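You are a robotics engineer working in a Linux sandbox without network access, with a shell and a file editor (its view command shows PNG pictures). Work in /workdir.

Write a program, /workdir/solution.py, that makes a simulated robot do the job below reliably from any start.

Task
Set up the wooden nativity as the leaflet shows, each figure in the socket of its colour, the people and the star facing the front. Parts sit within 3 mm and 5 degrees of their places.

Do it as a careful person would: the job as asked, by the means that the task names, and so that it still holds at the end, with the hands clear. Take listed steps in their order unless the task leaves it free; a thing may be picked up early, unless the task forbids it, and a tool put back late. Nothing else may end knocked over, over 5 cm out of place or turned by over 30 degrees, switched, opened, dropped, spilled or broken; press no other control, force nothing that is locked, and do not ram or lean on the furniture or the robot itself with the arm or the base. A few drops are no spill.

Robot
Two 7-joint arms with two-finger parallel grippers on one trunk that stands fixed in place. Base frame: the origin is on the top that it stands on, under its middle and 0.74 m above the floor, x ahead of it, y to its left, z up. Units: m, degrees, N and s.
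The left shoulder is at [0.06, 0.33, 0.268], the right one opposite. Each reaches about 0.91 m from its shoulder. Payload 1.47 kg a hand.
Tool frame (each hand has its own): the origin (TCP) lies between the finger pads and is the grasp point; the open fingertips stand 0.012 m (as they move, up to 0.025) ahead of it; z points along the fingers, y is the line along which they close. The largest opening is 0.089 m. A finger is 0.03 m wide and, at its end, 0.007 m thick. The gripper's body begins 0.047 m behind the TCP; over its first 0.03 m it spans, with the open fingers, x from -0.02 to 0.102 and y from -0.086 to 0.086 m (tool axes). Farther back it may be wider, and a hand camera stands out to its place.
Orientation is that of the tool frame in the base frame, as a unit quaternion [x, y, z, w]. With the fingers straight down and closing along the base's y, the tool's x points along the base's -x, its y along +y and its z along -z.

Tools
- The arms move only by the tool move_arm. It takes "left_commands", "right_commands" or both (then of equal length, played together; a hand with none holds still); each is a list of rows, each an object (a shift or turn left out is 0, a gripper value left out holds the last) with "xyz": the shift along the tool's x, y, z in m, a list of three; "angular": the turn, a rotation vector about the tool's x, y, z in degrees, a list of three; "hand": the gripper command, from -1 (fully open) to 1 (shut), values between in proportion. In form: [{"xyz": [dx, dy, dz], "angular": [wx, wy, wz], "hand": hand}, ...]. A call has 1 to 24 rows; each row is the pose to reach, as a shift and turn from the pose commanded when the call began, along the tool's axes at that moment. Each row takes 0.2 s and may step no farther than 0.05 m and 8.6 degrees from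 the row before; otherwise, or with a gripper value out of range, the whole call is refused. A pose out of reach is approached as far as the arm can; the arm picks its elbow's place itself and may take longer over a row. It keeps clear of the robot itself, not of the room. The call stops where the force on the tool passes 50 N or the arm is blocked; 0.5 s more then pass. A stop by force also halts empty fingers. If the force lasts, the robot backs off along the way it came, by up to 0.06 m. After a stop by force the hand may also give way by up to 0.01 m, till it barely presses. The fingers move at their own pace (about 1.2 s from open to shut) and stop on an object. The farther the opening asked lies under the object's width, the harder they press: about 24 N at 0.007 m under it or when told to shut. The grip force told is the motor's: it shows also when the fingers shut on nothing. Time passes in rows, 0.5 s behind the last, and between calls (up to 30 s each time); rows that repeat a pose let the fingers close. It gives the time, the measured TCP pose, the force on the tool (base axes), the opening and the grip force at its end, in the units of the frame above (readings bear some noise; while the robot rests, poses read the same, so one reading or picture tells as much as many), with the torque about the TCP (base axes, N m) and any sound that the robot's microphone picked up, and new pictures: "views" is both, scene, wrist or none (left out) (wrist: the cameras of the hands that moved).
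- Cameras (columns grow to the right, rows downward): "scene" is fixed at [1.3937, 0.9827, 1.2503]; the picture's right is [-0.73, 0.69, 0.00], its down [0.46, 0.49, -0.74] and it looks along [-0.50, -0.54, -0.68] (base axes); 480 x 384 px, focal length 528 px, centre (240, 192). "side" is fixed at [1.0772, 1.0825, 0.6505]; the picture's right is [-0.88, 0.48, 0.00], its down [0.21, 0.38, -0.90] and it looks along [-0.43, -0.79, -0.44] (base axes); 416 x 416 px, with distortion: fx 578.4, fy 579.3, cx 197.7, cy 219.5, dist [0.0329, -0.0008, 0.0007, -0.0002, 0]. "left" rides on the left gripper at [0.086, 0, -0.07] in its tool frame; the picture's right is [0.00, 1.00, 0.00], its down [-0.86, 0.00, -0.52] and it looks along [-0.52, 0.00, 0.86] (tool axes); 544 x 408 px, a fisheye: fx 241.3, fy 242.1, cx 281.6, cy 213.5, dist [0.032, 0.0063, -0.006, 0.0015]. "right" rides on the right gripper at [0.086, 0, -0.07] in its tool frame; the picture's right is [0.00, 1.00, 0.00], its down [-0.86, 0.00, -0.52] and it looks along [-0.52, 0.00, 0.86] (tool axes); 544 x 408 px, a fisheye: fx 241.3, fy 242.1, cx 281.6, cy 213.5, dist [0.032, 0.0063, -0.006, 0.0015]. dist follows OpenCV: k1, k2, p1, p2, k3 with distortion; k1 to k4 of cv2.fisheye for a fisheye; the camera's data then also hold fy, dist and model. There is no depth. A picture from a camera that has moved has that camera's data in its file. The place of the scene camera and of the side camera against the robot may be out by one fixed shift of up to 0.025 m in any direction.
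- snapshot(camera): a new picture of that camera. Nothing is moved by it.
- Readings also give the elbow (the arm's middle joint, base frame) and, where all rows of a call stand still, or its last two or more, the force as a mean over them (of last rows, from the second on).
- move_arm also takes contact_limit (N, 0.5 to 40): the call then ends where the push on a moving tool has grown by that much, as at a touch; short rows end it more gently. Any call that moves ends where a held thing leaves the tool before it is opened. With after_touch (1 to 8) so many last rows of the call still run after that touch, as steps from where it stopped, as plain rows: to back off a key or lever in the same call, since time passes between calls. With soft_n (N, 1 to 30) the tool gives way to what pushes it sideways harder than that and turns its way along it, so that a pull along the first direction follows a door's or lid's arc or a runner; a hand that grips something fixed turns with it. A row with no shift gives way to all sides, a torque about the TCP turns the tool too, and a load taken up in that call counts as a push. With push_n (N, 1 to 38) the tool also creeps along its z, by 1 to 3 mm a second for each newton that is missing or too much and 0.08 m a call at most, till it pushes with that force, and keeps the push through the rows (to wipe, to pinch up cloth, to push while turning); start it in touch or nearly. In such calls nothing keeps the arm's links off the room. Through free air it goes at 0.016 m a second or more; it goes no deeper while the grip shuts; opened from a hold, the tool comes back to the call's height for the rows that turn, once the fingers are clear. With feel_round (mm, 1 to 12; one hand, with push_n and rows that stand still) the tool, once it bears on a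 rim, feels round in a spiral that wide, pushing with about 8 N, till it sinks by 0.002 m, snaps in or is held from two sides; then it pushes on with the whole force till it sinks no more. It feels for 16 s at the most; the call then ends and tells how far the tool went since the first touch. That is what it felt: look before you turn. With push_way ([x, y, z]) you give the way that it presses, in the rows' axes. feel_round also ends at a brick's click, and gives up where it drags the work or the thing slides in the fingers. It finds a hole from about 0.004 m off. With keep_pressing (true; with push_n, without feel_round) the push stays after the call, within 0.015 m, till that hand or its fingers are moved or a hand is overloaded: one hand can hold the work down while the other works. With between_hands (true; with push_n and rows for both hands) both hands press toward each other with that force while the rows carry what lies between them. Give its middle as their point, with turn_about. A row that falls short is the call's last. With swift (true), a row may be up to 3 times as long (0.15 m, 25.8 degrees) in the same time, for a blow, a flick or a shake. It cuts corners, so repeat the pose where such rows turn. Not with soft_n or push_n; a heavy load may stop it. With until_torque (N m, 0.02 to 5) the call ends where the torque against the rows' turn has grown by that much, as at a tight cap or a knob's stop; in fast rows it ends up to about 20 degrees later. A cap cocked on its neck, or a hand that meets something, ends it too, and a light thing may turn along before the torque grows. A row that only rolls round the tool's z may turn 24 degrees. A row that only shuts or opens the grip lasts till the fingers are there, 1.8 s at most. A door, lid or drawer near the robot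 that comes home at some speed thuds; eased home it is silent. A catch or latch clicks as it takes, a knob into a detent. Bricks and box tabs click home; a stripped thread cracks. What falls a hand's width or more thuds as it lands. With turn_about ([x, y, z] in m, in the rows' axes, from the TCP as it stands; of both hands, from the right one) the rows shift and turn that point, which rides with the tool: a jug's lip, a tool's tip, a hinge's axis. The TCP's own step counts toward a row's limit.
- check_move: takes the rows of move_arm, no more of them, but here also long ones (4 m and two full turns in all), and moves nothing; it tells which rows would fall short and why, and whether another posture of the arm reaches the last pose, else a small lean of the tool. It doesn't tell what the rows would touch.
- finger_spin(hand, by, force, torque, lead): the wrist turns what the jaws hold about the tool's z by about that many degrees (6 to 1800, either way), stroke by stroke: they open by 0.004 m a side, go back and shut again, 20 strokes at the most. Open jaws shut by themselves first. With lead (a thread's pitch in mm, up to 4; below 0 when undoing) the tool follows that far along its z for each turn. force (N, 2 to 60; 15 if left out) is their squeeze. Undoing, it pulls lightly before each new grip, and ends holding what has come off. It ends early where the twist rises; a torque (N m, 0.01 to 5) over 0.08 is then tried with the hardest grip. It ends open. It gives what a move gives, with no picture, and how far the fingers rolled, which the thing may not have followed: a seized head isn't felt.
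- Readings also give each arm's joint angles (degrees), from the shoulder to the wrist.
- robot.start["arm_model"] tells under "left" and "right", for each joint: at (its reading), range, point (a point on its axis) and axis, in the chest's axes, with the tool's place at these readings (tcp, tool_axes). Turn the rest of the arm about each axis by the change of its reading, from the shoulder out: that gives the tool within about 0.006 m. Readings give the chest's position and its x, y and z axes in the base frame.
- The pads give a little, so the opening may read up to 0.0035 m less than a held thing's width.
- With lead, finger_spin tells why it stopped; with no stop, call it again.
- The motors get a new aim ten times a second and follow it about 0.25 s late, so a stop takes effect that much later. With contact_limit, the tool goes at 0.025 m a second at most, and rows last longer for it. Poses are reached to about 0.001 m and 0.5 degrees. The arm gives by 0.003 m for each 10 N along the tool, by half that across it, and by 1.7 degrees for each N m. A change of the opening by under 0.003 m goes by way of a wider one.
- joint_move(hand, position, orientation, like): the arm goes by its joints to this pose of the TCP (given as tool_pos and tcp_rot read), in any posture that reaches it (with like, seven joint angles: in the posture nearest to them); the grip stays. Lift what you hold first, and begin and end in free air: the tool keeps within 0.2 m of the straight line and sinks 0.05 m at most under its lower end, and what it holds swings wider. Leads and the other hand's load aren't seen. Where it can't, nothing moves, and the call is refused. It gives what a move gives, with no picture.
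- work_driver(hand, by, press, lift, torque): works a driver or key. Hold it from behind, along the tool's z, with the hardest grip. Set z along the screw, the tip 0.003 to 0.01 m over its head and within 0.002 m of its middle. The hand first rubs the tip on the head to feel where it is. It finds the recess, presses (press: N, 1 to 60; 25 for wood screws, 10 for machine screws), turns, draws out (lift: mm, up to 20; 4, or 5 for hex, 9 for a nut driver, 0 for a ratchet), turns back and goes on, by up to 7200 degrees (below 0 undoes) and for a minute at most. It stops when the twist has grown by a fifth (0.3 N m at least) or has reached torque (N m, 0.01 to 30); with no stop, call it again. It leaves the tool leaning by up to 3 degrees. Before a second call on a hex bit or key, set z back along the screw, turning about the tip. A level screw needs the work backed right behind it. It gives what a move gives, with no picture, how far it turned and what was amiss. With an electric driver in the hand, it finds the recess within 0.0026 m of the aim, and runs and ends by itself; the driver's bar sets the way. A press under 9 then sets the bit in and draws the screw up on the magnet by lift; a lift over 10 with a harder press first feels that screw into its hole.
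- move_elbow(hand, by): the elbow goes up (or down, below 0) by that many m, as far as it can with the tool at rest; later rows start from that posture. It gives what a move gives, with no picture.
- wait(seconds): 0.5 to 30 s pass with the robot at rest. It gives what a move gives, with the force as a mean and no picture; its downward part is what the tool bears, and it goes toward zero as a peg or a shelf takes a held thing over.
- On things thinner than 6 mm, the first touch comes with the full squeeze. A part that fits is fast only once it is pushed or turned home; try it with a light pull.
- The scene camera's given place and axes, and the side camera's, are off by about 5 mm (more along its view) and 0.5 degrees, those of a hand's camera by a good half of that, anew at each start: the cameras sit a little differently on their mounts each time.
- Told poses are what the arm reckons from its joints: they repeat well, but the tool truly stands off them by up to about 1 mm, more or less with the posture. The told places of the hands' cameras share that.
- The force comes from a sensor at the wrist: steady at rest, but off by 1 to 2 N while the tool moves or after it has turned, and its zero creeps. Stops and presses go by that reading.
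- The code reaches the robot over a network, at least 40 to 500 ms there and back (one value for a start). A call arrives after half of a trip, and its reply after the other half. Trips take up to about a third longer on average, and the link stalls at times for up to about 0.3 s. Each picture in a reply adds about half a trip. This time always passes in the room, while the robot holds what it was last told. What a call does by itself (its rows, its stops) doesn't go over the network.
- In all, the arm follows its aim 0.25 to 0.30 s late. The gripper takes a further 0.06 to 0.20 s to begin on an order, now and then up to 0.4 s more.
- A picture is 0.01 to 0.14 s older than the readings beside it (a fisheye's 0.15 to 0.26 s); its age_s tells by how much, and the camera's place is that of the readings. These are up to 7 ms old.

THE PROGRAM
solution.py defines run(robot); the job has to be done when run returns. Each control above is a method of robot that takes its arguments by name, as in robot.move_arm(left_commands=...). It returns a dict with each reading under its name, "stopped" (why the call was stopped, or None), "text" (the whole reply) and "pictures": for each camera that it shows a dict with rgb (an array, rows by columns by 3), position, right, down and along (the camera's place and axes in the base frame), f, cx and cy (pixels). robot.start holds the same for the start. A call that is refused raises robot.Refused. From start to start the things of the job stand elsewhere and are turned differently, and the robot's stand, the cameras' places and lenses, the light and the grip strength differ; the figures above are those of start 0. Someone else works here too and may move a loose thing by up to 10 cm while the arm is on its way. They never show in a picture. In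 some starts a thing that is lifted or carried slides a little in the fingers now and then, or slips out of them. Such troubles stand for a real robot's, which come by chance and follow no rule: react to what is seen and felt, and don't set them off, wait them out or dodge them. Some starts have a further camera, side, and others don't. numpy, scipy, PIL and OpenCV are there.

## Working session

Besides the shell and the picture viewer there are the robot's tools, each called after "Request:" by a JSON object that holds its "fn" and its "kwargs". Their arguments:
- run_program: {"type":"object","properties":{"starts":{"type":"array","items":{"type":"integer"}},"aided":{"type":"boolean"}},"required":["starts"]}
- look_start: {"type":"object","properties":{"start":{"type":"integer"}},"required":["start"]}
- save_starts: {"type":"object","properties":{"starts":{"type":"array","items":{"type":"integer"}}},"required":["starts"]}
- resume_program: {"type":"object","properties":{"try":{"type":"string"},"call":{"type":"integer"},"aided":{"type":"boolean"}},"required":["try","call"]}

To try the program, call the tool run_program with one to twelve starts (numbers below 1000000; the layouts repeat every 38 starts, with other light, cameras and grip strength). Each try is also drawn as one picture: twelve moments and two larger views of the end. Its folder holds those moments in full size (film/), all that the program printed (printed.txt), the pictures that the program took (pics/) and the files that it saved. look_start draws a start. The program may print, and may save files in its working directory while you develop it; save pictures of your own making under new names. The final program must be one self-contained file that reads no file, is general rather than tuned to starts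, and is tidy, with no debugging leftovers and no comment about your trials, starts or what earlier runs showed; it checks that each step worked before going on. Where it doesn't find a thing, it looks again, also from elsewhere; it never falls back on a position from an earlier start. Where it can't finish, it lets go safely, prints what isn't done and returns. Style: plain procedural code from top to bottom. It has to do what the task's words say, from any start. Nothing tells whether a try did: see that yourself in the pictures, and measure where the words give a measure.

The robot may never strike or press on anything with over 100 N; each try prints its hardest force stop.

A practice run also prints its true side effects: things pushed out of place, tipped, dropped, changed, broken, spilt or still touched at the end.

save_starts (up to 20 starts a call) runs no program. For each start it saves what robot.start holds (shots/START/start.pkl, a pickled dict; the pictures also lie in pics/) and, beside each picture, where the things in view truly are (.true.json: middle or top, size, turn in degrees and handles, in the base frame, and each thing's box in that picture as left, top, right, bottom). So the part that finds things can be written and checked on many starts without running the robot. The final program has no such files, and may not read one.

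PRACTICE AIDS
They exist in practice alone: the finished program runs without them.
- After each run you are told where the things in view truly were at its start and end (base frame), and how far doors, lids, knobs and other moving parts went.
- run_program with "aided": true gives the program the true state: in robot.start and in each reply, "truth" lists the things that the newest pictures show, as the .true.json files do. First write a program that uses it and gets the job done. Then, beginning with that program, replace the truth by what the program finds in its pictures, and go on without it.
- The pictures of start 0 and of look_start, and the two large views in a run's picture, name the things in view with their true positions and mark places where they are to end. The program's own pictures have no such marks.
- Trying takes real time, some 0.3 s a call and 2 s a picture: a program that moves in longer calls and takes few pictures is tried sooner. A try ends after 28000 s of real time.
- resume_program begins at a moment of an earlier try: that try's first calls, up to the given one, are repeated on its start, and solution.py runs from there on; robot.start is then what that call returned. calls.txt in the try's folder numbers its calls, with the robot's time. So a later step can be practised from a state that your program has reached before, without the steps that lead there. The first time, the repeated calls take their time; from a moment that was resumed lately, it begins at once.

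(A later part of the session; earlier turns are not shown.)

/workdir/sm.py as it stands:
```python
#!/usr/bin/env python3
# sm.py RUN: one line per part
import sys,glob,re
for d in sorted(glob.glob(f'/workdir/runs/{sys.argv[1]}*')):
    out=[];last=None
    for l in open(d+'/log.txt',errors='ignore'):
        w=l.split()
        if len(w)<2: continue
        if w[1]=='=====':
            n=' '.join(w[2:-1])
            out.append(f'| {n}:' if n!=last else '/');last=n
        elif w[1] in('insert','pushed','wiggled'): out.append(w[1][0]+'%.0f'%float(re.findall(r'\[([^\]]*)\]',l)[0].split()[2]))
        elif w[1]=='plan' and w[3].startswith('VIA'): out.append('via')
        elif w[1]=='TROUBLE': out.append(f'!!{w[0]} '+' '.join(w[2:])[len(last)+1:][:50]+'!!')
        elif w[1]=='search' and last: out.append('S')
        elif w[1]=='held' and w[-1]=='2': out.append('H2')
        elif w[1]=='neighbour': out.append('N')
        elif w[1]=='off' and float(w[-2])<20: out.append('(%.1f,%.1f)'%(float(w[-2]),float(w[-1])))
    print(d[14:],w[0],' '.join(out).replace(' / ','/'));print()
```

Request:
{"fn": "run_program", "kwargs": {"starts": [90,82,55,59,68,67]}}

```text
start 90: the program ran to its end; ended at 1952 s after 1171 calls; force stops 0; side effects: none; picture: runs/017_start90/film.png
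truly, at the start (base frame, m): nativity plinth middle [0.513, 0.015, 0.01], turned 90.0 degrees; painted back wall middle [0.431, -0.305, 0.057], turned 90.0 degrees; little fence middle [0.481, -0.355, 0.036], turned 90.0 degrees; stable post middle [0.455, -0.415, 0.066], turned 90.0 degrees; little fence middle [0.481, -0.255, 0.036], turned 90.0 degrees; stable post middle [0.455, -0.195, 0.066], turned 90.0 degrees; straw roof middle [0.618, -0.305, 0.031], turned 90.0 degrees; flowered gable middle [0.683, -0.051, 0.027], turned -119.0 degrees; gilt star middle [0.531, -0.205, 0.03], turned 90.0 degrees; mother figure middle [0.513, 0.32, 0.042], turned 90.0 degrees; father figure middle [0.453, 0.395, 0.042], turned 90.0 degrees; angel figure middle [0.452, 0.245, 0.042], turned 90.0 degrees; red king figure middle [0.513, 0.395, 0.042], turned 90.0 degrees; green king figure middle [0.453, 0.32, 0.042], turned 90.0 degrees; purple king figure middle [0.513, 0.245, 0.042], turned 90.0 degrees; llama figure middle [0.573, 0.397, 0.044], turned 90.0 degrees
truly, at the end (base frame, m): nativity plinth middle [0.513, 0.015, 0.01], turned 90.0 degrees; painted back wall middle [0.435, 0.015, 0.057], turned 90.0 degrees; little fence middle [0.435, 0.136, 0.036], turned 90.0 degrees; stable post middle [0.505, -0.057, 0.066], turned 96.0 degrees; little fence middle [0.434, -0.106, 0.036], turned 90.0 degrees; stable post middle [0.505, 0.087, 0.066], turned 85.0 degrees; straw roof middle [0.473, 0.016, 0.109], turned 90.0 degrees; flowered gable middle [0.505, 0.015, 0.139], turned 89.0 degrees; gilt star middle [0.506, 0.015, 0.176], turned 90.0 degrees; mother figure middle [0.473, -0.026, 0.042], turned 91.0 degrees; father figure middle [0.473, 0.056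, 0.042], turned 90.0 degrees; angel figure middle [0.568, -0.033, 0.042], turned 90.0 degrees; red king figure middle [0.569, 0.055, 0.042], turned 86.0 degrees; green king figure middle [0.569, 0.1, 0.042], turned 90.0 degrees; purple king figure middle [0.569, 0.145, 0.042], turned 90.0 degrees; llama figure middle [0.569, -0.102, 0.044], turned 90.0 degrees
baby: the arm was stopped: stopped (left hand): the held thing left the tool; the commanded pose is now the measured one
baby: the arm was stopped: stopped (left hand): the held thing left the tool; the commanded pose is now the measured one
ox: no way is free
ox: no way is free
ox: no way is free
ox: no way is free
ox: no way is free
manger: it is not to be seen
manger: it is not to be seen
manger: it is not to be seen
manger: it is not to be seen
manger: it is not to be seen
father: it is not to be seen
father: it is not to be seen
father: it is not to be seen
father: it is not to be seen
father: it is not to be seen
wall: it is not to be seen
wall: it is not to be seen
wall: it is not to be seen
wall: it found no way there; nothing moved
wall: it is not to be seen
Not done: manger, father, wall

start 82: the program crashed; ended at 2209 s after 1160 calls; force stops 0; side effects: none; picture: runs/017_start82/film.png
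truly, at the start (base frame, m): nativity plinth middle [0.513, -0.035, 0.01], turned 90.0 degrees; painted back wall middle [0.446, -0.368, 0.057], turned 95.0 degrees; little fence middle [0.5, -0.413, 0.036], turned 95.0 degrees; stable post middle [0.48, -0.475, 0.066], turned 95.0 degrees; little fence middle [0.492, -0.314, 0.036], turned 95.0 degrees; stable post middle [0.461, -0.256, 0.066], turned 95.0 degrees; straw roof middle [0.633, -0.352, 0.031], turned 95.0 degrees; flowered gable middle [0.373, -0.382, 0.027], turned 113.0 degrees; gilt star middle [0.538, -0.26, 0.03], turned 95.0 degrees; mother figure middle [0.513, 0.27, 0.042], turned 90.0 degrees; father figure middle [0.453, 0.345, 0.042], turned 90.0 degrees; angel figure middle [0.452, 0.195, 0.042], turned 90.0 degrees; red king figure middle [0.513, 0.345, 0.042], turned 90.0 degrees; green king figure middle [0.453, 0.27, 0.042], turned 90.0 degrees; purple king figure middle [0.513, 0.195, 0.042], turned 90.0 degrees; llama figure middle [0.573, 0.347, 0.044], turned 90.0 degrees
truly, at the end (base frame, m): nativity plinth middle [0.51, -0.035, 0.01], turned 89.0 degrees; painted back wall middle [0.432, -0.034, 0.057], turned 89.0 degrees; little fence middle [0.43, -0.155, 0.036], turned 89.0 degrees; stable post middle [0.501, -0.107, 0.066], turned 101.0 degrees; little fence middle [0.434, 0.087, 0.036], turned 89.0 degrees; stable post middle [0.503, 0.037, 0.066], turned 82.0 degrees; straw roof middle [0.47, -0.034, 0.109], turned 89.0 degrees; flowered gable middle [0.501, -0.034, 0.139], turned 89.0 degrees; gilt star middle [0.501, -0.034, 0.176], turned 89.0 degrees; mother figure middle [0.47, -0.075, 0.042], turned 90.0 degrees; father figure middle [0.471, 0.006, 0.042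], turned 91.0 degrees; angel figure middle [0.564, -0.084, 0.042], turned 90.0 degrees; red king figure middle [0.567, 0.004, 0.042], turned 89.0 degrees; green king figure middle [0.567, 0.049, 0.042], turned 89.0 degrees; purple king figure middle [0.568, 0.094, 0.042], turned 88.0 degrees; llama figure middle [0.564, -0.153, 0.044], turned 89.0 degrees
manger: it is not to be seen
manger: it is not to be seen
manger: it is not to be seen
manger: it is not to be seen
manger: it is not to be seen
mother: it is not to be seen
father: it is not to be seen
father: it is not to be seen
father: it is not to be seen
father: it is not to be seen
father: it is not to be seen
wall: it is not to be seen
wall: it is not to be seen
wall: there is no grip for it
Traceback (most recent call last):
  File "solution.py", line 1977, in run
    if not any(other.name in part.under for other in undone) and set_up(job, part, again):
                                                                 ~~~~~~^^^^^^^^^^^^^^^^^^
  File "solution.py", line 1922, in set_up
    locate(job, part)
    ~~~~~~^^^^^^^^^^^
  File "solution.py", line 1516, in locate
    hunt(job, part)
    ~~~~^^^^^^^^^^^
  File "solution.py", line 1489, in hunt
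    found = search(job, part, views, fallen=True)
  File "solution.py", line 960, in search
    free = best_of(map(judged, likely_poses(job, thing, clues, area, True)))
  File "solution.py", line 951, in best_of
    return max(fits, key=lambda found: found.merit)
  File "solution.py", line 941, in judged
    found = refit(job, thing, pose, views)
  File "solution.py", line 927, in refit
    found = fit(thing.shape, pose, views, play, others, frame, reaches)
  File "solution.py", line 694, in fit
    sights = [(view, expected_edges(view, shape, pose, others)) for view in views]
                     ~~~~~~~~~~~~~~^^^^^^^^^^^^^^^^^^^^^^^^^^^
  File "solution.py", line 619, in expected_edges
    chosen = chosen[np.unique(run // max(2.0, run[-1] / 700), return_index=True)[1]]
                                              ~~~^^^^
IndexError: index -1 is out of bounds for axis 0 with size 0

start 55: the program ran to its end; ended at 1169 s after 711 calls; force stops 0; side effects: none; picture: runs/017_start55/film.png
truly, at the start (base frame, m): nativity plinth middle [0.491, -0.038, 0.01], turned 92.0 degrees; painted back wall middle [0.431, -0.355, 0.057], turned 90.0 degrees; little fence middle [0.481, -0.405, 0.036], turned 90.0 degrees; stable post middle [0.455, -0.465, 0.066], turned 90.0 degrees; little fence middle [0.481, -0.305, 0.036], turned 90.0 degrees; stable post middle [0.455, -0.245, 0.066], turned 90.0 degrees; straw roof middle [0.618, -0.355, 0.031], turned 90.0 degrees; flowered gable middle [0.337, -0.491, 0.027], turned 107.0 degrees; gilt star middle [0.531, -0.255, 0.03], turned 90.0 degrees; mother figure middle [0.495, 0.262, 0.042], turned 91.0 degrees; father figure middle [0.434, 0.347, 0.042], turned -180.0 degrees; angel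 figure middle [0.436, 0.186, 0.042], turned 91.0 degrees; red king figure middle [0.493, 0.337, 0.042], turned 91.0 degrees; green king figure middle [0.435, 0.261, 0.042], turned 91.0 degrees; purple king figure middle [0.497, 0.187, 0.042], turned 91.0 degrees; llama figure middle [0.556, 0.353, 0.044], turned 113.0 degrees
truly, at the end (base frame, m): nativity plinth middle [0.491, -0.038, 0.01], turned 92.0 degrees; painted back wall middle [0.413, -0.04, 0.057], turned 92.0 degrees; little fence middle [0.409, 0.081, 0.036], turned 92.0 degrees; stable post middle [0.482, 0.034, 0.066], turned 98.0 degrees; little fence middle [0.417, -0.161, 0.036], turned 92.0 degrees; stable post middle [0.485, -0.11, 0.066], turned 83.0 degrees; straw roof middle [0.451, -0.038, 0.109], turned 91.0 degrees; flowered gable middle [0.483, -0.038, 0.139], turned 92.0 degrees; gilt star middle [0.483, -0.037, 0.176], turned 91.0 degrees; mother figure middle [0.453, -0.08, 0.042], turned 92.0 degrees; father figure middle [0.45, 0.002, 0.042], turned 91.0 degrees; angel figure middle [0.548, -0.084, 0.042], turned 93.0 degrees; red king figure middle [0.546, 0.004, 0.042], turned 92.0 degrees; green king figure middle [0.545, 0.048, 0.042], turned 91.0 degrees; purple king figure middle [0.543, 0.094, 0.042], turned 91.0 degrees; llama figure middle [0.55, -0.152, 0.044], turned 91.0 degrees
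manger: the fingers did not get hold of it
manger: it is not to be seen
manger: it is not to be seen
manger: it is not to be seen
manger: it is not to be seen
Not done: manger

start 59: the program ran to its end; ended at 2488 s after 1239 calls; force stops 0; side effects: wj star on the floor; picture: runs/017_start59/film.png
truly, at the start (base frame, m): nativity plinth middle [0.513, -0.035, 0.01], turned 90.0 degrees; painted back wall middle [0.423, -0.359, 0.057], turned 84.0 degrees; little fence middle [0.468, -0.414, 0.036], turned 84.0 degrees; stable post middle [0.437, -0.471, 0.066], turned 84.0 degrees; little fence middle [0.478, -0.314, 0.036], turned 84.0 degrees; stable post middle [0.458, -0.252, 0.066], turned 84.0 degrees; straw roof middle [0.609, -0.377, 0.031], turned 84.0 degrees; flowered gable middle [0.52, -0.399, 0.035], turned 84.0 degrees; gilt star middle [0.532, -0.269, 0.03], turned 84.0 degrees; mother figure middle [0.513, 0.27, 0.042], turned 90.0 degrees; father figure middle [0.441, 0.344, 0.042], turned 160.0 degrees; angel figure middle [0.452, 0.195, 0.042], turned 90.0 degrees; red king figure middle [0.497, 0.36, 0.042], turned -97.0 degrees; green king figure middle [0.453, 0.27, 0.042], turned 90.0 degrees; purple king figure middle [0.513, 0.195, 0.042], turned 90.0 degrees; llama figure middle [0.573, 0.347, 0.044], turned 90.0 degrees
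truly, at the end (base frame, m): nativity plinth middle [0.511, -0.039, 0.01], turned 90.0 degrees; painted back wall middle [0.433, -0.039, 0.057], turned 90.0 degrees; little fence middle [0.433, 0.082, 0.036], turned 90.0 degrees; stable post middle [0.497, 0.036, 0.066], turned 78.0 degrees; little fence middle [0.432, -0.16, 0.036], turned 90.0 degrees; stable post middle [0.498, -0.118, 0.067], turned 102.0 degrees; straw roof middle [0.461, -0.053, 0.117], turned 91.0 degrees; flowered gable middle [0.592, -0.161, 0.028], turned 16.0 degrees; gilt star middle [0.532, 0.524, -0.733], turned 173.0 degrees; mother figure middle [0.47, -0.08, 0.042], turned 89.0 degrees; father figure middle [0.471, 0.002, 0.042], turned 90.0 degrees; angel figure middle [0.566, -0.087, 0.042], turned 90.0 degrees; red king figure middle [0.567, 0.001, 0.042], turned 89.0 degrees; green king figure middle [0.567, 0.046, 0.042], turned 90.0 degrees; purple king figure middle [0.568, 0.091, 0.042], turned 90.0 degrees; llama figure middle [0.532, -0.266, 0.044], turned 90.0 degrees
manger: it has slipped out
manger: it found no way there; nothing moved
manger: no way is free
manger: no way is free
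llama: it met something
llama: it met something
llama: it met something
llama: it met something
llama: it met something
manger: it is not to be seen
father: it is not to be seen
father: it is not to be seen
father: it is not to be seen
father: it is not to be seen
father: it is not to be seen
wall: it is not to be seen
wall: it is not to be seen
wall: it found no way there; nothing moved
wall: it found no way there; nothing moved
wall: it found no way there; nothing moved
left post: the plinth is no longer where it was
left post: the plinth is no longer where it was
left post: the plinth is not to be seen
left post: the plinth is not to be seen
left post: the plinth is not to be seen
right post: the plinth is not to be seen
right post: the plinth is not to be seen
right post: the plinth is not to be seen
right post: the plinth is not to be seen
right post: the plinth is not to be seen
llama: the plinth is not to be seen
Stopped: the plinth is no longer where it was
Not done: manger, father, wall, left post, right post, roof, gable, star, llama

start 68: the program ran to its end; ended at 2922 s after 1478 calls; force stops 0; side effects: none; picture: runs/017_start68/film.png
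truly, at the start (base frame, m): nativity plinth middle [0.557, -0.101, 0.01], turned 1.0 degrees; painted back wall middle [0.434, -0.354, 0.057], turned 89.0 degrees; little fence middle [0.483, -0.405, 0.036], turned 89.0 degrees; stable post middle [0.456, -0.465, 0.066], turned 89.0 degrees; little fence middle [0.486, -0.305, 0.036], turned 89.0 degrees; stable post middle [0.461, -0.245, 0.066], turned 89.0 degrees; straw roof middle [0.621, -0.358, 0.031], turned 89.0 degrees; flowered gable middle [0.355, -0.341, 0.027], turned -92.0 degrees; gilt star middle [0.537, -0.257, 0.03], turned 89.0 degrees; mother figure middle [0.513, 0.27, 0.042], turned 90.0 degrees; father figure middle [0.453, 0.345, 0.042], turned 90.0 degrees; angel figure middle [0.452, 0.195, 0.042], turned 90.0 degrees; red king figure middle [0.513, 0.345, 0.042], turned 90.0 degrees; green king figure middle [0.453, 0.27, 0.042], turned 90.0 degrees; purple king figure middle [0.513, 0.195, 0.042], turned 90.0 degrees; llama figure middle [0.573, 0.347, 0.044], turned 90.0 degrees
truly, at the end (base frame, m): nativity plinth middle [0.55, -0.081, 0.01], turned -2.0 degrees; painted back wall middle [0.552, -0.003, 0.057], turned -2.0 degrees; little fence middle [0.674, -0.007, 0.036], turned 178.0 degrees; stable post middle [0.478, -0.071, 0.066], turned 94.0 degrees; little fence middle [0.431, 0.0, 0.036], turned -2.0 degrees; stable post middle [0.623, -0.075, 0.066], turned 82.0 degrees; straw roof middle [0.468, -0.459, 0.021], turned 13.0 degrees; flowered gable middle [0.551, -0.073, 0.133], turned -2.0 degrees; gilt star middle [0.537, -0.257, 0.03], turned 89.0 degrees; mother figure middle [0.51, -0.04, 0.042], turned 3.0 degrees; father figure middle [0.592, -0.043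, 0.042], turned -3.0 degrees; angel figure middle [0.5, -0.135, 0.042], turned -1.0 degrees; red king figure middle [0.589, -0.138, 0.042], turned -2.0 degrees; green king figure middle [0.633, -0.14, 0.042], turned -1.0 degrees; purple king figure middle [0.678, -0.142, 0.042], turned -2.0 degrees; llama figure middle [0.431, -0.134, 0.044], turned -2.0 degrees
left fence: it is not to be seen
left fence: it is no longer where it was
left fence: the plinth is no longer where it was
right fence: it is not to be seen
right fence: it is no longer where it was
right fence: it is no longer where it was
right fence: it is no longer where it was
right fence: it is not to be seen
roof: there is nowhere to look from
roof: it is not to be seen
roof: it is not to be seen
roof: it is not to be seen
roof: it is not to be seen
red king: no way is free
red king: no way is free
red king: no way is free
red king: no way is free
red king: no way is free
right fence: it is no longer where it was
roof: it is not to be seen
Not done: right fence, roof, gable, star

start 67: the program ran to its end; ended at 2675 s after 1640 calls; force stops 0; side effects: none; picture: runs/017_start67/film.png
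truly, at the start (base frame, m): nativity plinth middle [0.546, 0.018, 0.01], turned -176.0 degrees; painted back wall middle [0.431, -0.255, 0.057], turned 90.0 degrees; little fence middle [0.481, -0.305, 0.036], turned 90.0 degrees; stable post middle [0.455, -0.365, 0.066], turned 90.0 degrees; little fence middle [0.481, -0.205, 0.036], turned 90.0 degrees; stable post middle [0.455, -0.145, 0.066], turned 90.0 degrees; straw roof middle [0.618, -0.255, 0.031], turned 90.0 degrees; flowered gable middle [0.483, -0.472, 0.027], turned 15.0 degrees; gilt star middle [0.531, -0.155, 0.03], turned 90.0 degrees; mother figure middle [0.513, 0.37, 0.042], turned 90.0 degrees; father figure middle [0.453, 0.445, 0.042], turned 90.0 degrees; angel figure middle [0.452, 0.295, 0.042], turned 90.0 degrees; red king figure middle [0.513, 0.445, 0.042], turned 90.0 degrees; green king figure middle [0.453, 0.37, 0.042], turned 90.0 degrees; purple king figure middle [0.513, 0.295, 0.042], turned 90.0 degrees; llama figure middle [0.573, 0.447, 0.044], turned 90.0 degrees
truly, at the end (base frame, m): nativity plinth middle [0.544, 0.017, 0.01], turned -176.0 degrees; painted back wall middle [0.55, -0.061, 0.057], turned -176.0 degrees; little fence middle [0.67, -0.052, 0.036], turned 4.0 degrees; stable post middle [0.616, 0.014, 0.066], turned 101.0 degrees; little fence middle [0.428, -0.069, 0.036], turned 4.0 degrees; stable post middle [0.473, 0.004, 0.066], turned 92.0 degrees; straw roof middle [0.547, -0.024, 0.109], turned -176.0 degrees; flowered gable middle [0.545, 0.01, 0.139], turned -176.0 degrees; gilt star middle [0.545, 0.01, 0.176], turned 4.0 degrees; mother figure middle [0.588, -0.021, 0.042], turned -176.0 degrees; father figure middle [0.506,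 -0.026, 0.042], turned -175.0 degrees; angel figure middle [0.587, 0.075, 0.042], turned -176.0 degrees; red king figure middle [0.5, 0.07, 0.042], turned -177.0 degrees; green king figure middle [0.455, 0.066, 0.042], turned -176.0 degrees; purple king figure middle [0.411, 0.063, 0.042], turned -175.0 degrees; llama figure middle [0.577, 0.293, 0.044], turned 45.0 degrees
left fence: the arm was stopped: stopped (right hand): the held thing left the tool; the commanded pose is now the measured one
red king: it met something
manger: it is not to be seen
manger: it is not to be seen
manger: it is not to be seen
manger: it is not to be seen
manger: it is not to be seen
mother: it is not to be seen
mother: it is not to be seen
mother: it is not to be seen
mother: it is not to be seen
mother: it is not to be seen
father: it is not to be seen
father: it is not to be seen
father: it is not to be seen
father: it is not to be seen
father: it is not to be seen
wall: it found no way there; nothing moved
wall: it found no way there; nothing moved
wall: it found no way there; nothing moved
wall: it found no way there; nothing moved
wall: it found no way there; nothing moved
Not done: manger, baby, mother, father, wall, llama
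```

```bash
cd /workdir && ./sm.py 017 | sed 's/| [a-z ]*: i-\?[01]\/([^)]*) \?//g; s/| [a-z ]*: i[0-9]* p-\?[01]\/([^)]*) \?//g' | cut -c1-1500; grep -h "last look" runs/017*/log.txt
```

```text
017_start55 1165.8 | manger: !!100.6 the fingers did not get hold of it!!/S i11 p-0/(0.4,0.6) | father: S i11 p-0/(1.4,0.9) | ox: i12 p12 w1/(0.9,0.4) | donkey: H2 i12 p11 w0/S (1.2,2.1) | right fence: S H2 i0/(1.0,0.5) | roof: S i-0/(0.7,1.9) | llama: via i0/i0/(1.6,0.8) | purple king: S i11 p-0/(1.3,0.1) | manger: S S S !!1014.0 it is not to be seen!!/S S S !!1059.5 it is not to be seen!!/S S S !!1104.0 it is not to be seen!!/S S S !!1154.1 it is not to be seen!!

017_start59 2484.9 | manger: !!121.1 it has slipped out!!/S S via !!170.3 it found no way there; nothing moved!!/S via H2 i-0/!!251.2 no way is free!!/!!253.0 no way is free!!/S via H2 i2/i0/S (0.2,0.4) i11 p-1/(1.8,0.7) | ox: H2 i8 p8 w8 p8 H2 i12 p10 w0/(0.7,1.3) | donkey: H2 i9 p9 w-2/S (4.7,9.7) H2 i12 p0/S (1.0,1.3) | wall: i14 p5 w4 p3 H2 i11 p-0/(1.2,0.9) | roof: S i0/(1.2,2.0) | star: i0/S (0.2,1.3) | llama: via i-0/H2 !!1303.7 it met something!!/i1 !!1347.1 it met something!!/i0 !!1387.0 it met something!!/i0 !!1425.8 it met something!!/i1 H2 !!1469.3 it met something!! | angel: i2 i1/(0.2,0.5) | red king: S i11 p-0/(0.6,1.3) | purple king: i12 p12 w0/(1.0,0.2) | manger: S S S !!1773.5 it is not to be seen!! | father: S S S !!1839.3 it is not to be seen!!/S S S !!1907.5 it is not to be seen!!/S S S !!1973.2 it is not to be seen!!/S S S !!2041.0 it is not to be seen!!/S S S !!2113.8 it is not to be seen!! | wall: S S S !!2186.5 it is not to be seen!!/S S S !!2260.1 it is not to be seen!!/S S !!2319.6 it found no way there; nothing moved!!/!!2319.6 it found no way there; nothing moved!!/!!2319.6 it found no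 way there; nothing moved!! | left post: S !!2358.6 the plinth is no longer where it was!!/!!2370.3 the plinth is no longer where it was!!/!!2381.4 the plinth is not to be seen!!/!!2393.7 the plinth is not to be seen!!/!!2406.4 the plinth is not to be seen!! | right post: !!2419.0 the plinth is not to be seen!!/!!2431.4 the plinth is not to be seen!!/!!2444.2 the pli

017_start67 2671.3 | manger: H2 i13 p5 w5 p4 H2 i10 p9 w9 p9 H2 i15 p9 w9 p8 i8 p8 w8 p8/S (10.4,41.3) via H2 i1/i10 p-1/(0.2,0.7) | baby: i1/S (1.1,0.4) | donkey: H2 i13 p1/(1.4,1.5) | wall: H2 i0/(0.1,0.5) | left fence: !!545.2 the arm was stopped: stopped (right hand): the hel!!/S S S S S S S i11 p0/(0.6,0.5) | right fence: H2 i2 p2 w2 p2/(0.8,0.3) | roof: S via i20/S i1/(1.9,2.1) | star: i0/S (2.2,2.0) | llama: via i-0/via i-0/via i0/via i-0/via i0/via i-0/via i0/via i0/via i0/via i1 | red king: !!1313.0 it met something!!/S (1.2,14.3) i1/(0.9,1.6) | manger: S S S !!1519.9 it is not to be seen!!/S S S !!1577.8 it is not to be seen!!/S S S !!1631.5 it is not to be seen!!/S S S !!1686.7 it is not to be seen!!/S S S !!1744.8 it is not to be seen!! | mother: S S S !!1803.1 it is not to be seen!!/S S S !!1862.3 it is not to be seen!!/S S S !!1922.6 it is not to be seen!!/S S S !!1982.2 it is not to be seen!!/S S S !!2041.4 it is not to be seen!! | father: S S S !!2105.2 it is not to be seen!!/S S S !!2173.8 it is not to be seen!!/S S S !!2243.1 it is not to be seen!!/S S S !!2307.5 it is not to be seen!!/S S S !!2369.9 it is not to be seen!! | wall: S S !!2424.0 it found no way there; nothing moved!!/!!2424.0 it found no way there; nothing moved!!/!!2424.0 it found no way there; nothing moved!!/!!2424.0 it found no way there; nothing moved!!/!!2424.0 it found no way there; nothing moved!! | llama: via i-0/via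 i-0/via i0/via i0/via i-0/via i-0/via i-0/via i0/via i0/via i0

017_start68 2918.4 | manger: H2 H2 i4 p4 w4 p4 H2 i20 p3 w3 p3 H2 i14 p16 w17 p22 i23 p-3/S (9.1,22.0) H2 i11 p-0/(0.3,0.4) | baby: i5 p4 w-0/(1.3,0.9) | donkey: i-0/S (1.5,1.3) | wall: H2 H2 i1/(2.1,0.5) | left fence: i1/S S S S S S !!744.0 it is not to be seen!!/S (14.6,17.0) !!774.3 it is no longer where it was!!/S (14.8,17.5) H2 !!827.8 the plinth is no longer where it was!!/S (14.9,1.1) i11 p-0/S (14.8,17.7) H2 i16 p4 w4 p4 H2 i13 p2 w2 p2 H2 i11 p5 w-1/(0.8,0.3) | right fence: S S S S S S !!1121.8 it is not to be seen!!/i10 p-0/S S S S S S (14.0,16.0) via !!1288.8 it is no longer where it was!!/S S S S S S (15.6,18.0) via !!1402.7 it is no longer where it was!!/S (14.1,19.1) via !!1426.9 it is no longer where it was!!/S S S !!1483.0 it is not to be seen!! | roof: via !!1596.9 there is nowhere to look from!!/S S S !!1663.3 it is not to be seen!!/S S S !!1722.7 it is not to be seen!!/S S S !!1784.1 it is not to be seen!!/S S S !!1841.8 it is not to be seen!! i-0/(7.2,0.4) i-1/(7.0,0.7) i-0/(7.0,0.5) i-1/(7.1,0.6) i0/(7.5,0.5) i0/(7.3,0.2) i0/(7.0,0.5) i0/(7.2,0.5) i1 | red king: i13 p12 w12 p12 H2 i0/!!2321.6 no way is free!!/!!2323.8 no way is free!!/!!2323.8 no way is free!!/!!2323.8 no way is free!!/!!2323.8 no way is free!! | right fence: S via !!2468.5 it is no longer where it was!! | roof: S S S !!2519.4 it is not to be seen!! | gable: (7.1,0.3) i-1/(7.4,0.4) i-0/(7.2,0.4) i-0/(7.0,0.8) i-1/(7.3,0.3) i-1/(7.4,0.7) i-1/(7.1,0.5) i-1/(7.2,0.7) i-0/(7.4,0.5) i0/(7.2,0.

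017_start82 2204.7 | manger: S H2 i10 p-0/(0.1,1.2) | mother: S i0/(1.3,0.6) | ox: i11 p3 w0/(1.0,1.1) | right fence: H2 i0/(0.4,0.6) | left post: H2 i1/(0.8,0.2) | roof: S i0/(1.0,1.6) | llama: via H2 i0/H2 H2 i5 p5 w5 p2/S (6.1,11.7) H2 i11 p10 w10 p10 H2 i13 p12 w12 p12 H2 i12 p12 w12 p12 i14 p14 w14 p14 i14 p14 w13 p13 i13 p12 w12 p12 i13 p12 w12 p12 i13 p1/(1.4,0.3) | manger: S S S !!1255.0 it is not to be seen!!/S S S !!1320.9 it is not to be seen!!/S S S !!1385.3 it is not to be seen!!/S S S !!1450.9 it is not to be seen!!/S S S !!1515.8 it is not to be seen!! | mother: S S S !!1582.0 it is not to be seen!!/S (1.0,1.6) | father: S S S !!1672.9 it is not to be seen!!/S S S !!1739.3 it is not to be seen!!/S S S !!1807.8 it is not to be seen!!/S S S !!1877.9 it is not to be seen!!/S S S !!1945.7 it is not to be seen!! | wall: S S S !!2013.2 it is not to be seen!!/S S S !!2081.7 it is not to be seen!!/S (3.1,0.7) !!2153.0 there is no grip for it!!/S

017_start90 1948.8 | manger: S via H2 i1/S via H2 i1/i-0/(0.3,0.8) | baby: !!254.8 the arm was stopped: stopped (left hand): the held!!/!!255.6 the arm was stopped: stopped (left hand): the held!!/S S i-0/(0.8,0.8) | ox: H2 i11 p0/!!435.6 no way is free!!/!!435.6 no way is free!!/!!435.6 no way is free!!/!!435.6 no way is free!!/!!435.6 no way is free!! | wall: H2 i11 p-0/(0.9,0.5) | left fence: i12 p12 w-0/(1.4,0.4) | roof: S i-0/S (0.2,1.8) | star: i1/S (1.7,1.0) | llama: via i0/H2 i12 p12 w12 p12 H2 i12 p1/(0.6,0.7) i0/(1.6,1.0) | manger: S S S !!1135.8 it is not to be seen!!/S S S !!1186.1 it is not to be seen!!/S S S !!1240.8 it is not to be seen!!/S S S !!1293.8 it is not to be seen!!/S S S !!1348.1 it is not to be seen!! | father: S S S !!1406.4 it is not to be seen!!/S S S !!1465.8 it is not to be seen!!/S S S !!1523.8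 it is not to be seen!!/S S S !!1577.9 it is not to be seen!!/S S S !!1634.4 it is not to be seen!! | ox: S (0.7,0.5) | wall: S S S !!1712.7 it is not to be seen!!/S S S !!1775.6 it is not to be seen!!/S S S !!1839.6 it is not to be seen!!/S S !!1886.1 it found no way there; nothing moved!!/S S S !!1932.4 it is not to be seen!!

 965.7 last look manger 0.26/109 baby 0.52/83 mother 0.48/186 father 0.42/169 ox 0.60/201 donkey 0.59/201 wall 0.35/246 left fen 0.65/228 right fe 0.63/232 left pos 0.73/133 right po 0.73/139 roof 0.57/383 gable 0.66/588 star 0.67/178 llama 0.61/284 angel 0.62/313 red king 0.62/271 green ki 0.59/244 purple k 0.62/231
1165.8 last look baby 0.55/88 mother 0.48/187 father 0.38/170 ox 0.63/202 donkey 0.61/201 wall 0.39/251 left fen 0.66/231 right fe 0.62/235 left pos 0.72/140 right po 0.74/137 roof 0.58/383 gable 0.67/581 star 0.67/183 llama 0.62/279 angel 0.63/307 red king 0.60/271 green ki 0.62/241 purple k 0.64/232
1719.4 last look manger 0.07/110 baby 0.42/85 mother 0.35/180 father 0.30/157 ox 0.56/197 donkey 0.50/199 wall 0.26/244 left fen 0.68/228 right fe 0.63/223 left pos 0.35/136 right po 0.15/137 roof 0.23/382 gable 0.16/512 star 0.31/176 angel 0.60/297 red king 0.57/268 green ki 0.60/238 purple k 0.60/230
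1463.7 last look manger 0.14/106 baby 0.38/95 mother 0.24/251 father 0.22/220 ox 0.45/210 donkey 0.61/218 wall 0.31/387 left fen 0.69/230 right fe 0.65/231 left pos 0.57/146 right po 0.62/141 roof 0.69/338 gable 0.71/535 star 0.68/188 angel 0.59/344 red king 0.50/302 green ki 0.58/294 purple k 0.59/276
2671.3 last look baby 0.34/98 ox 0.46/207 donkey 0.57/216 left fen 0.70/228 right fe 0.66/229 left pos 0.53/147 right po 0.61/151 roof 0.68/344 gable 0.71/540 star 0.60/186 angel 0.61/338 red king 0.49/301 green ki 0.56/290 purple k 0.58/271
2438.7 last look manger 0.37/106 baby 0.44/92 mother 0.54/244 father 0.46/218 ox 0.44/207 donkey 0.57/206 wall 0.50/517 left fen 0.72/229 left pos 0.59/161 right po 0.54/163 llama 0.70/281 angel 0.60/325 green ki 0.56/282 purple k 0.50/268
2918.4 last look manger 0.41/108 baby 0.42/90 mother 0.55/242 father 0.46/218 ox 0.45/198 donkey 0.56/206 wall 0.51/508 left fen 0.69/229 left pos 0.56/160 right po 0.56/163 llama 0.71/280 angel 0.61/321 red king 0.53/291 green ki 0.55/278 purple k 0.54/267
1196.4 last look manger 0.09/109 baby 0.40/88 mother 0.34/190 father 0.29/166 ox 0.62/201 donkey 0.47/203 wall 0.29/258 left fen 0.68/236 right fe 0.62/238 left pos 0.73/140 right po 0.59/145 roof 0.61/388 gable 0.66/552 star 0.66/179 llama 0.64/282 angel 0.59/311 red king 0.55/278 green ki 0.57/249 purple k 0.56/234
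1089.5 last look manger 0.15/110 baby 0.57/89 mother 0.44/189 father 0.33/160 donkey 0.56/207 wall 0.28/276 left fen 0.69/232 right fe 0.65/231 left pos 0.76/138 right po 0.69/142 roof 0.65/384 gable 0.68/558 star 0.65/182 llama 0.67/279 angel 0.68/303 red king 0.65/280 green ki 0.68/247 purple k 0.66/235
1948.8 last look baby 0.56/89 mother 0.46/185 ox 0.63/198 donkey 0.57/205 left fen 0.69/236 right fe 0.65/237 left pos 0.76/138 right po 0.68/140 roof 0.65/382 gable 0.68/545 star 0.65/177 llama 0.68/274 angel 0.65/304 red king 0.63/269 green ki 0.66/245 purple k 0.68/234
```

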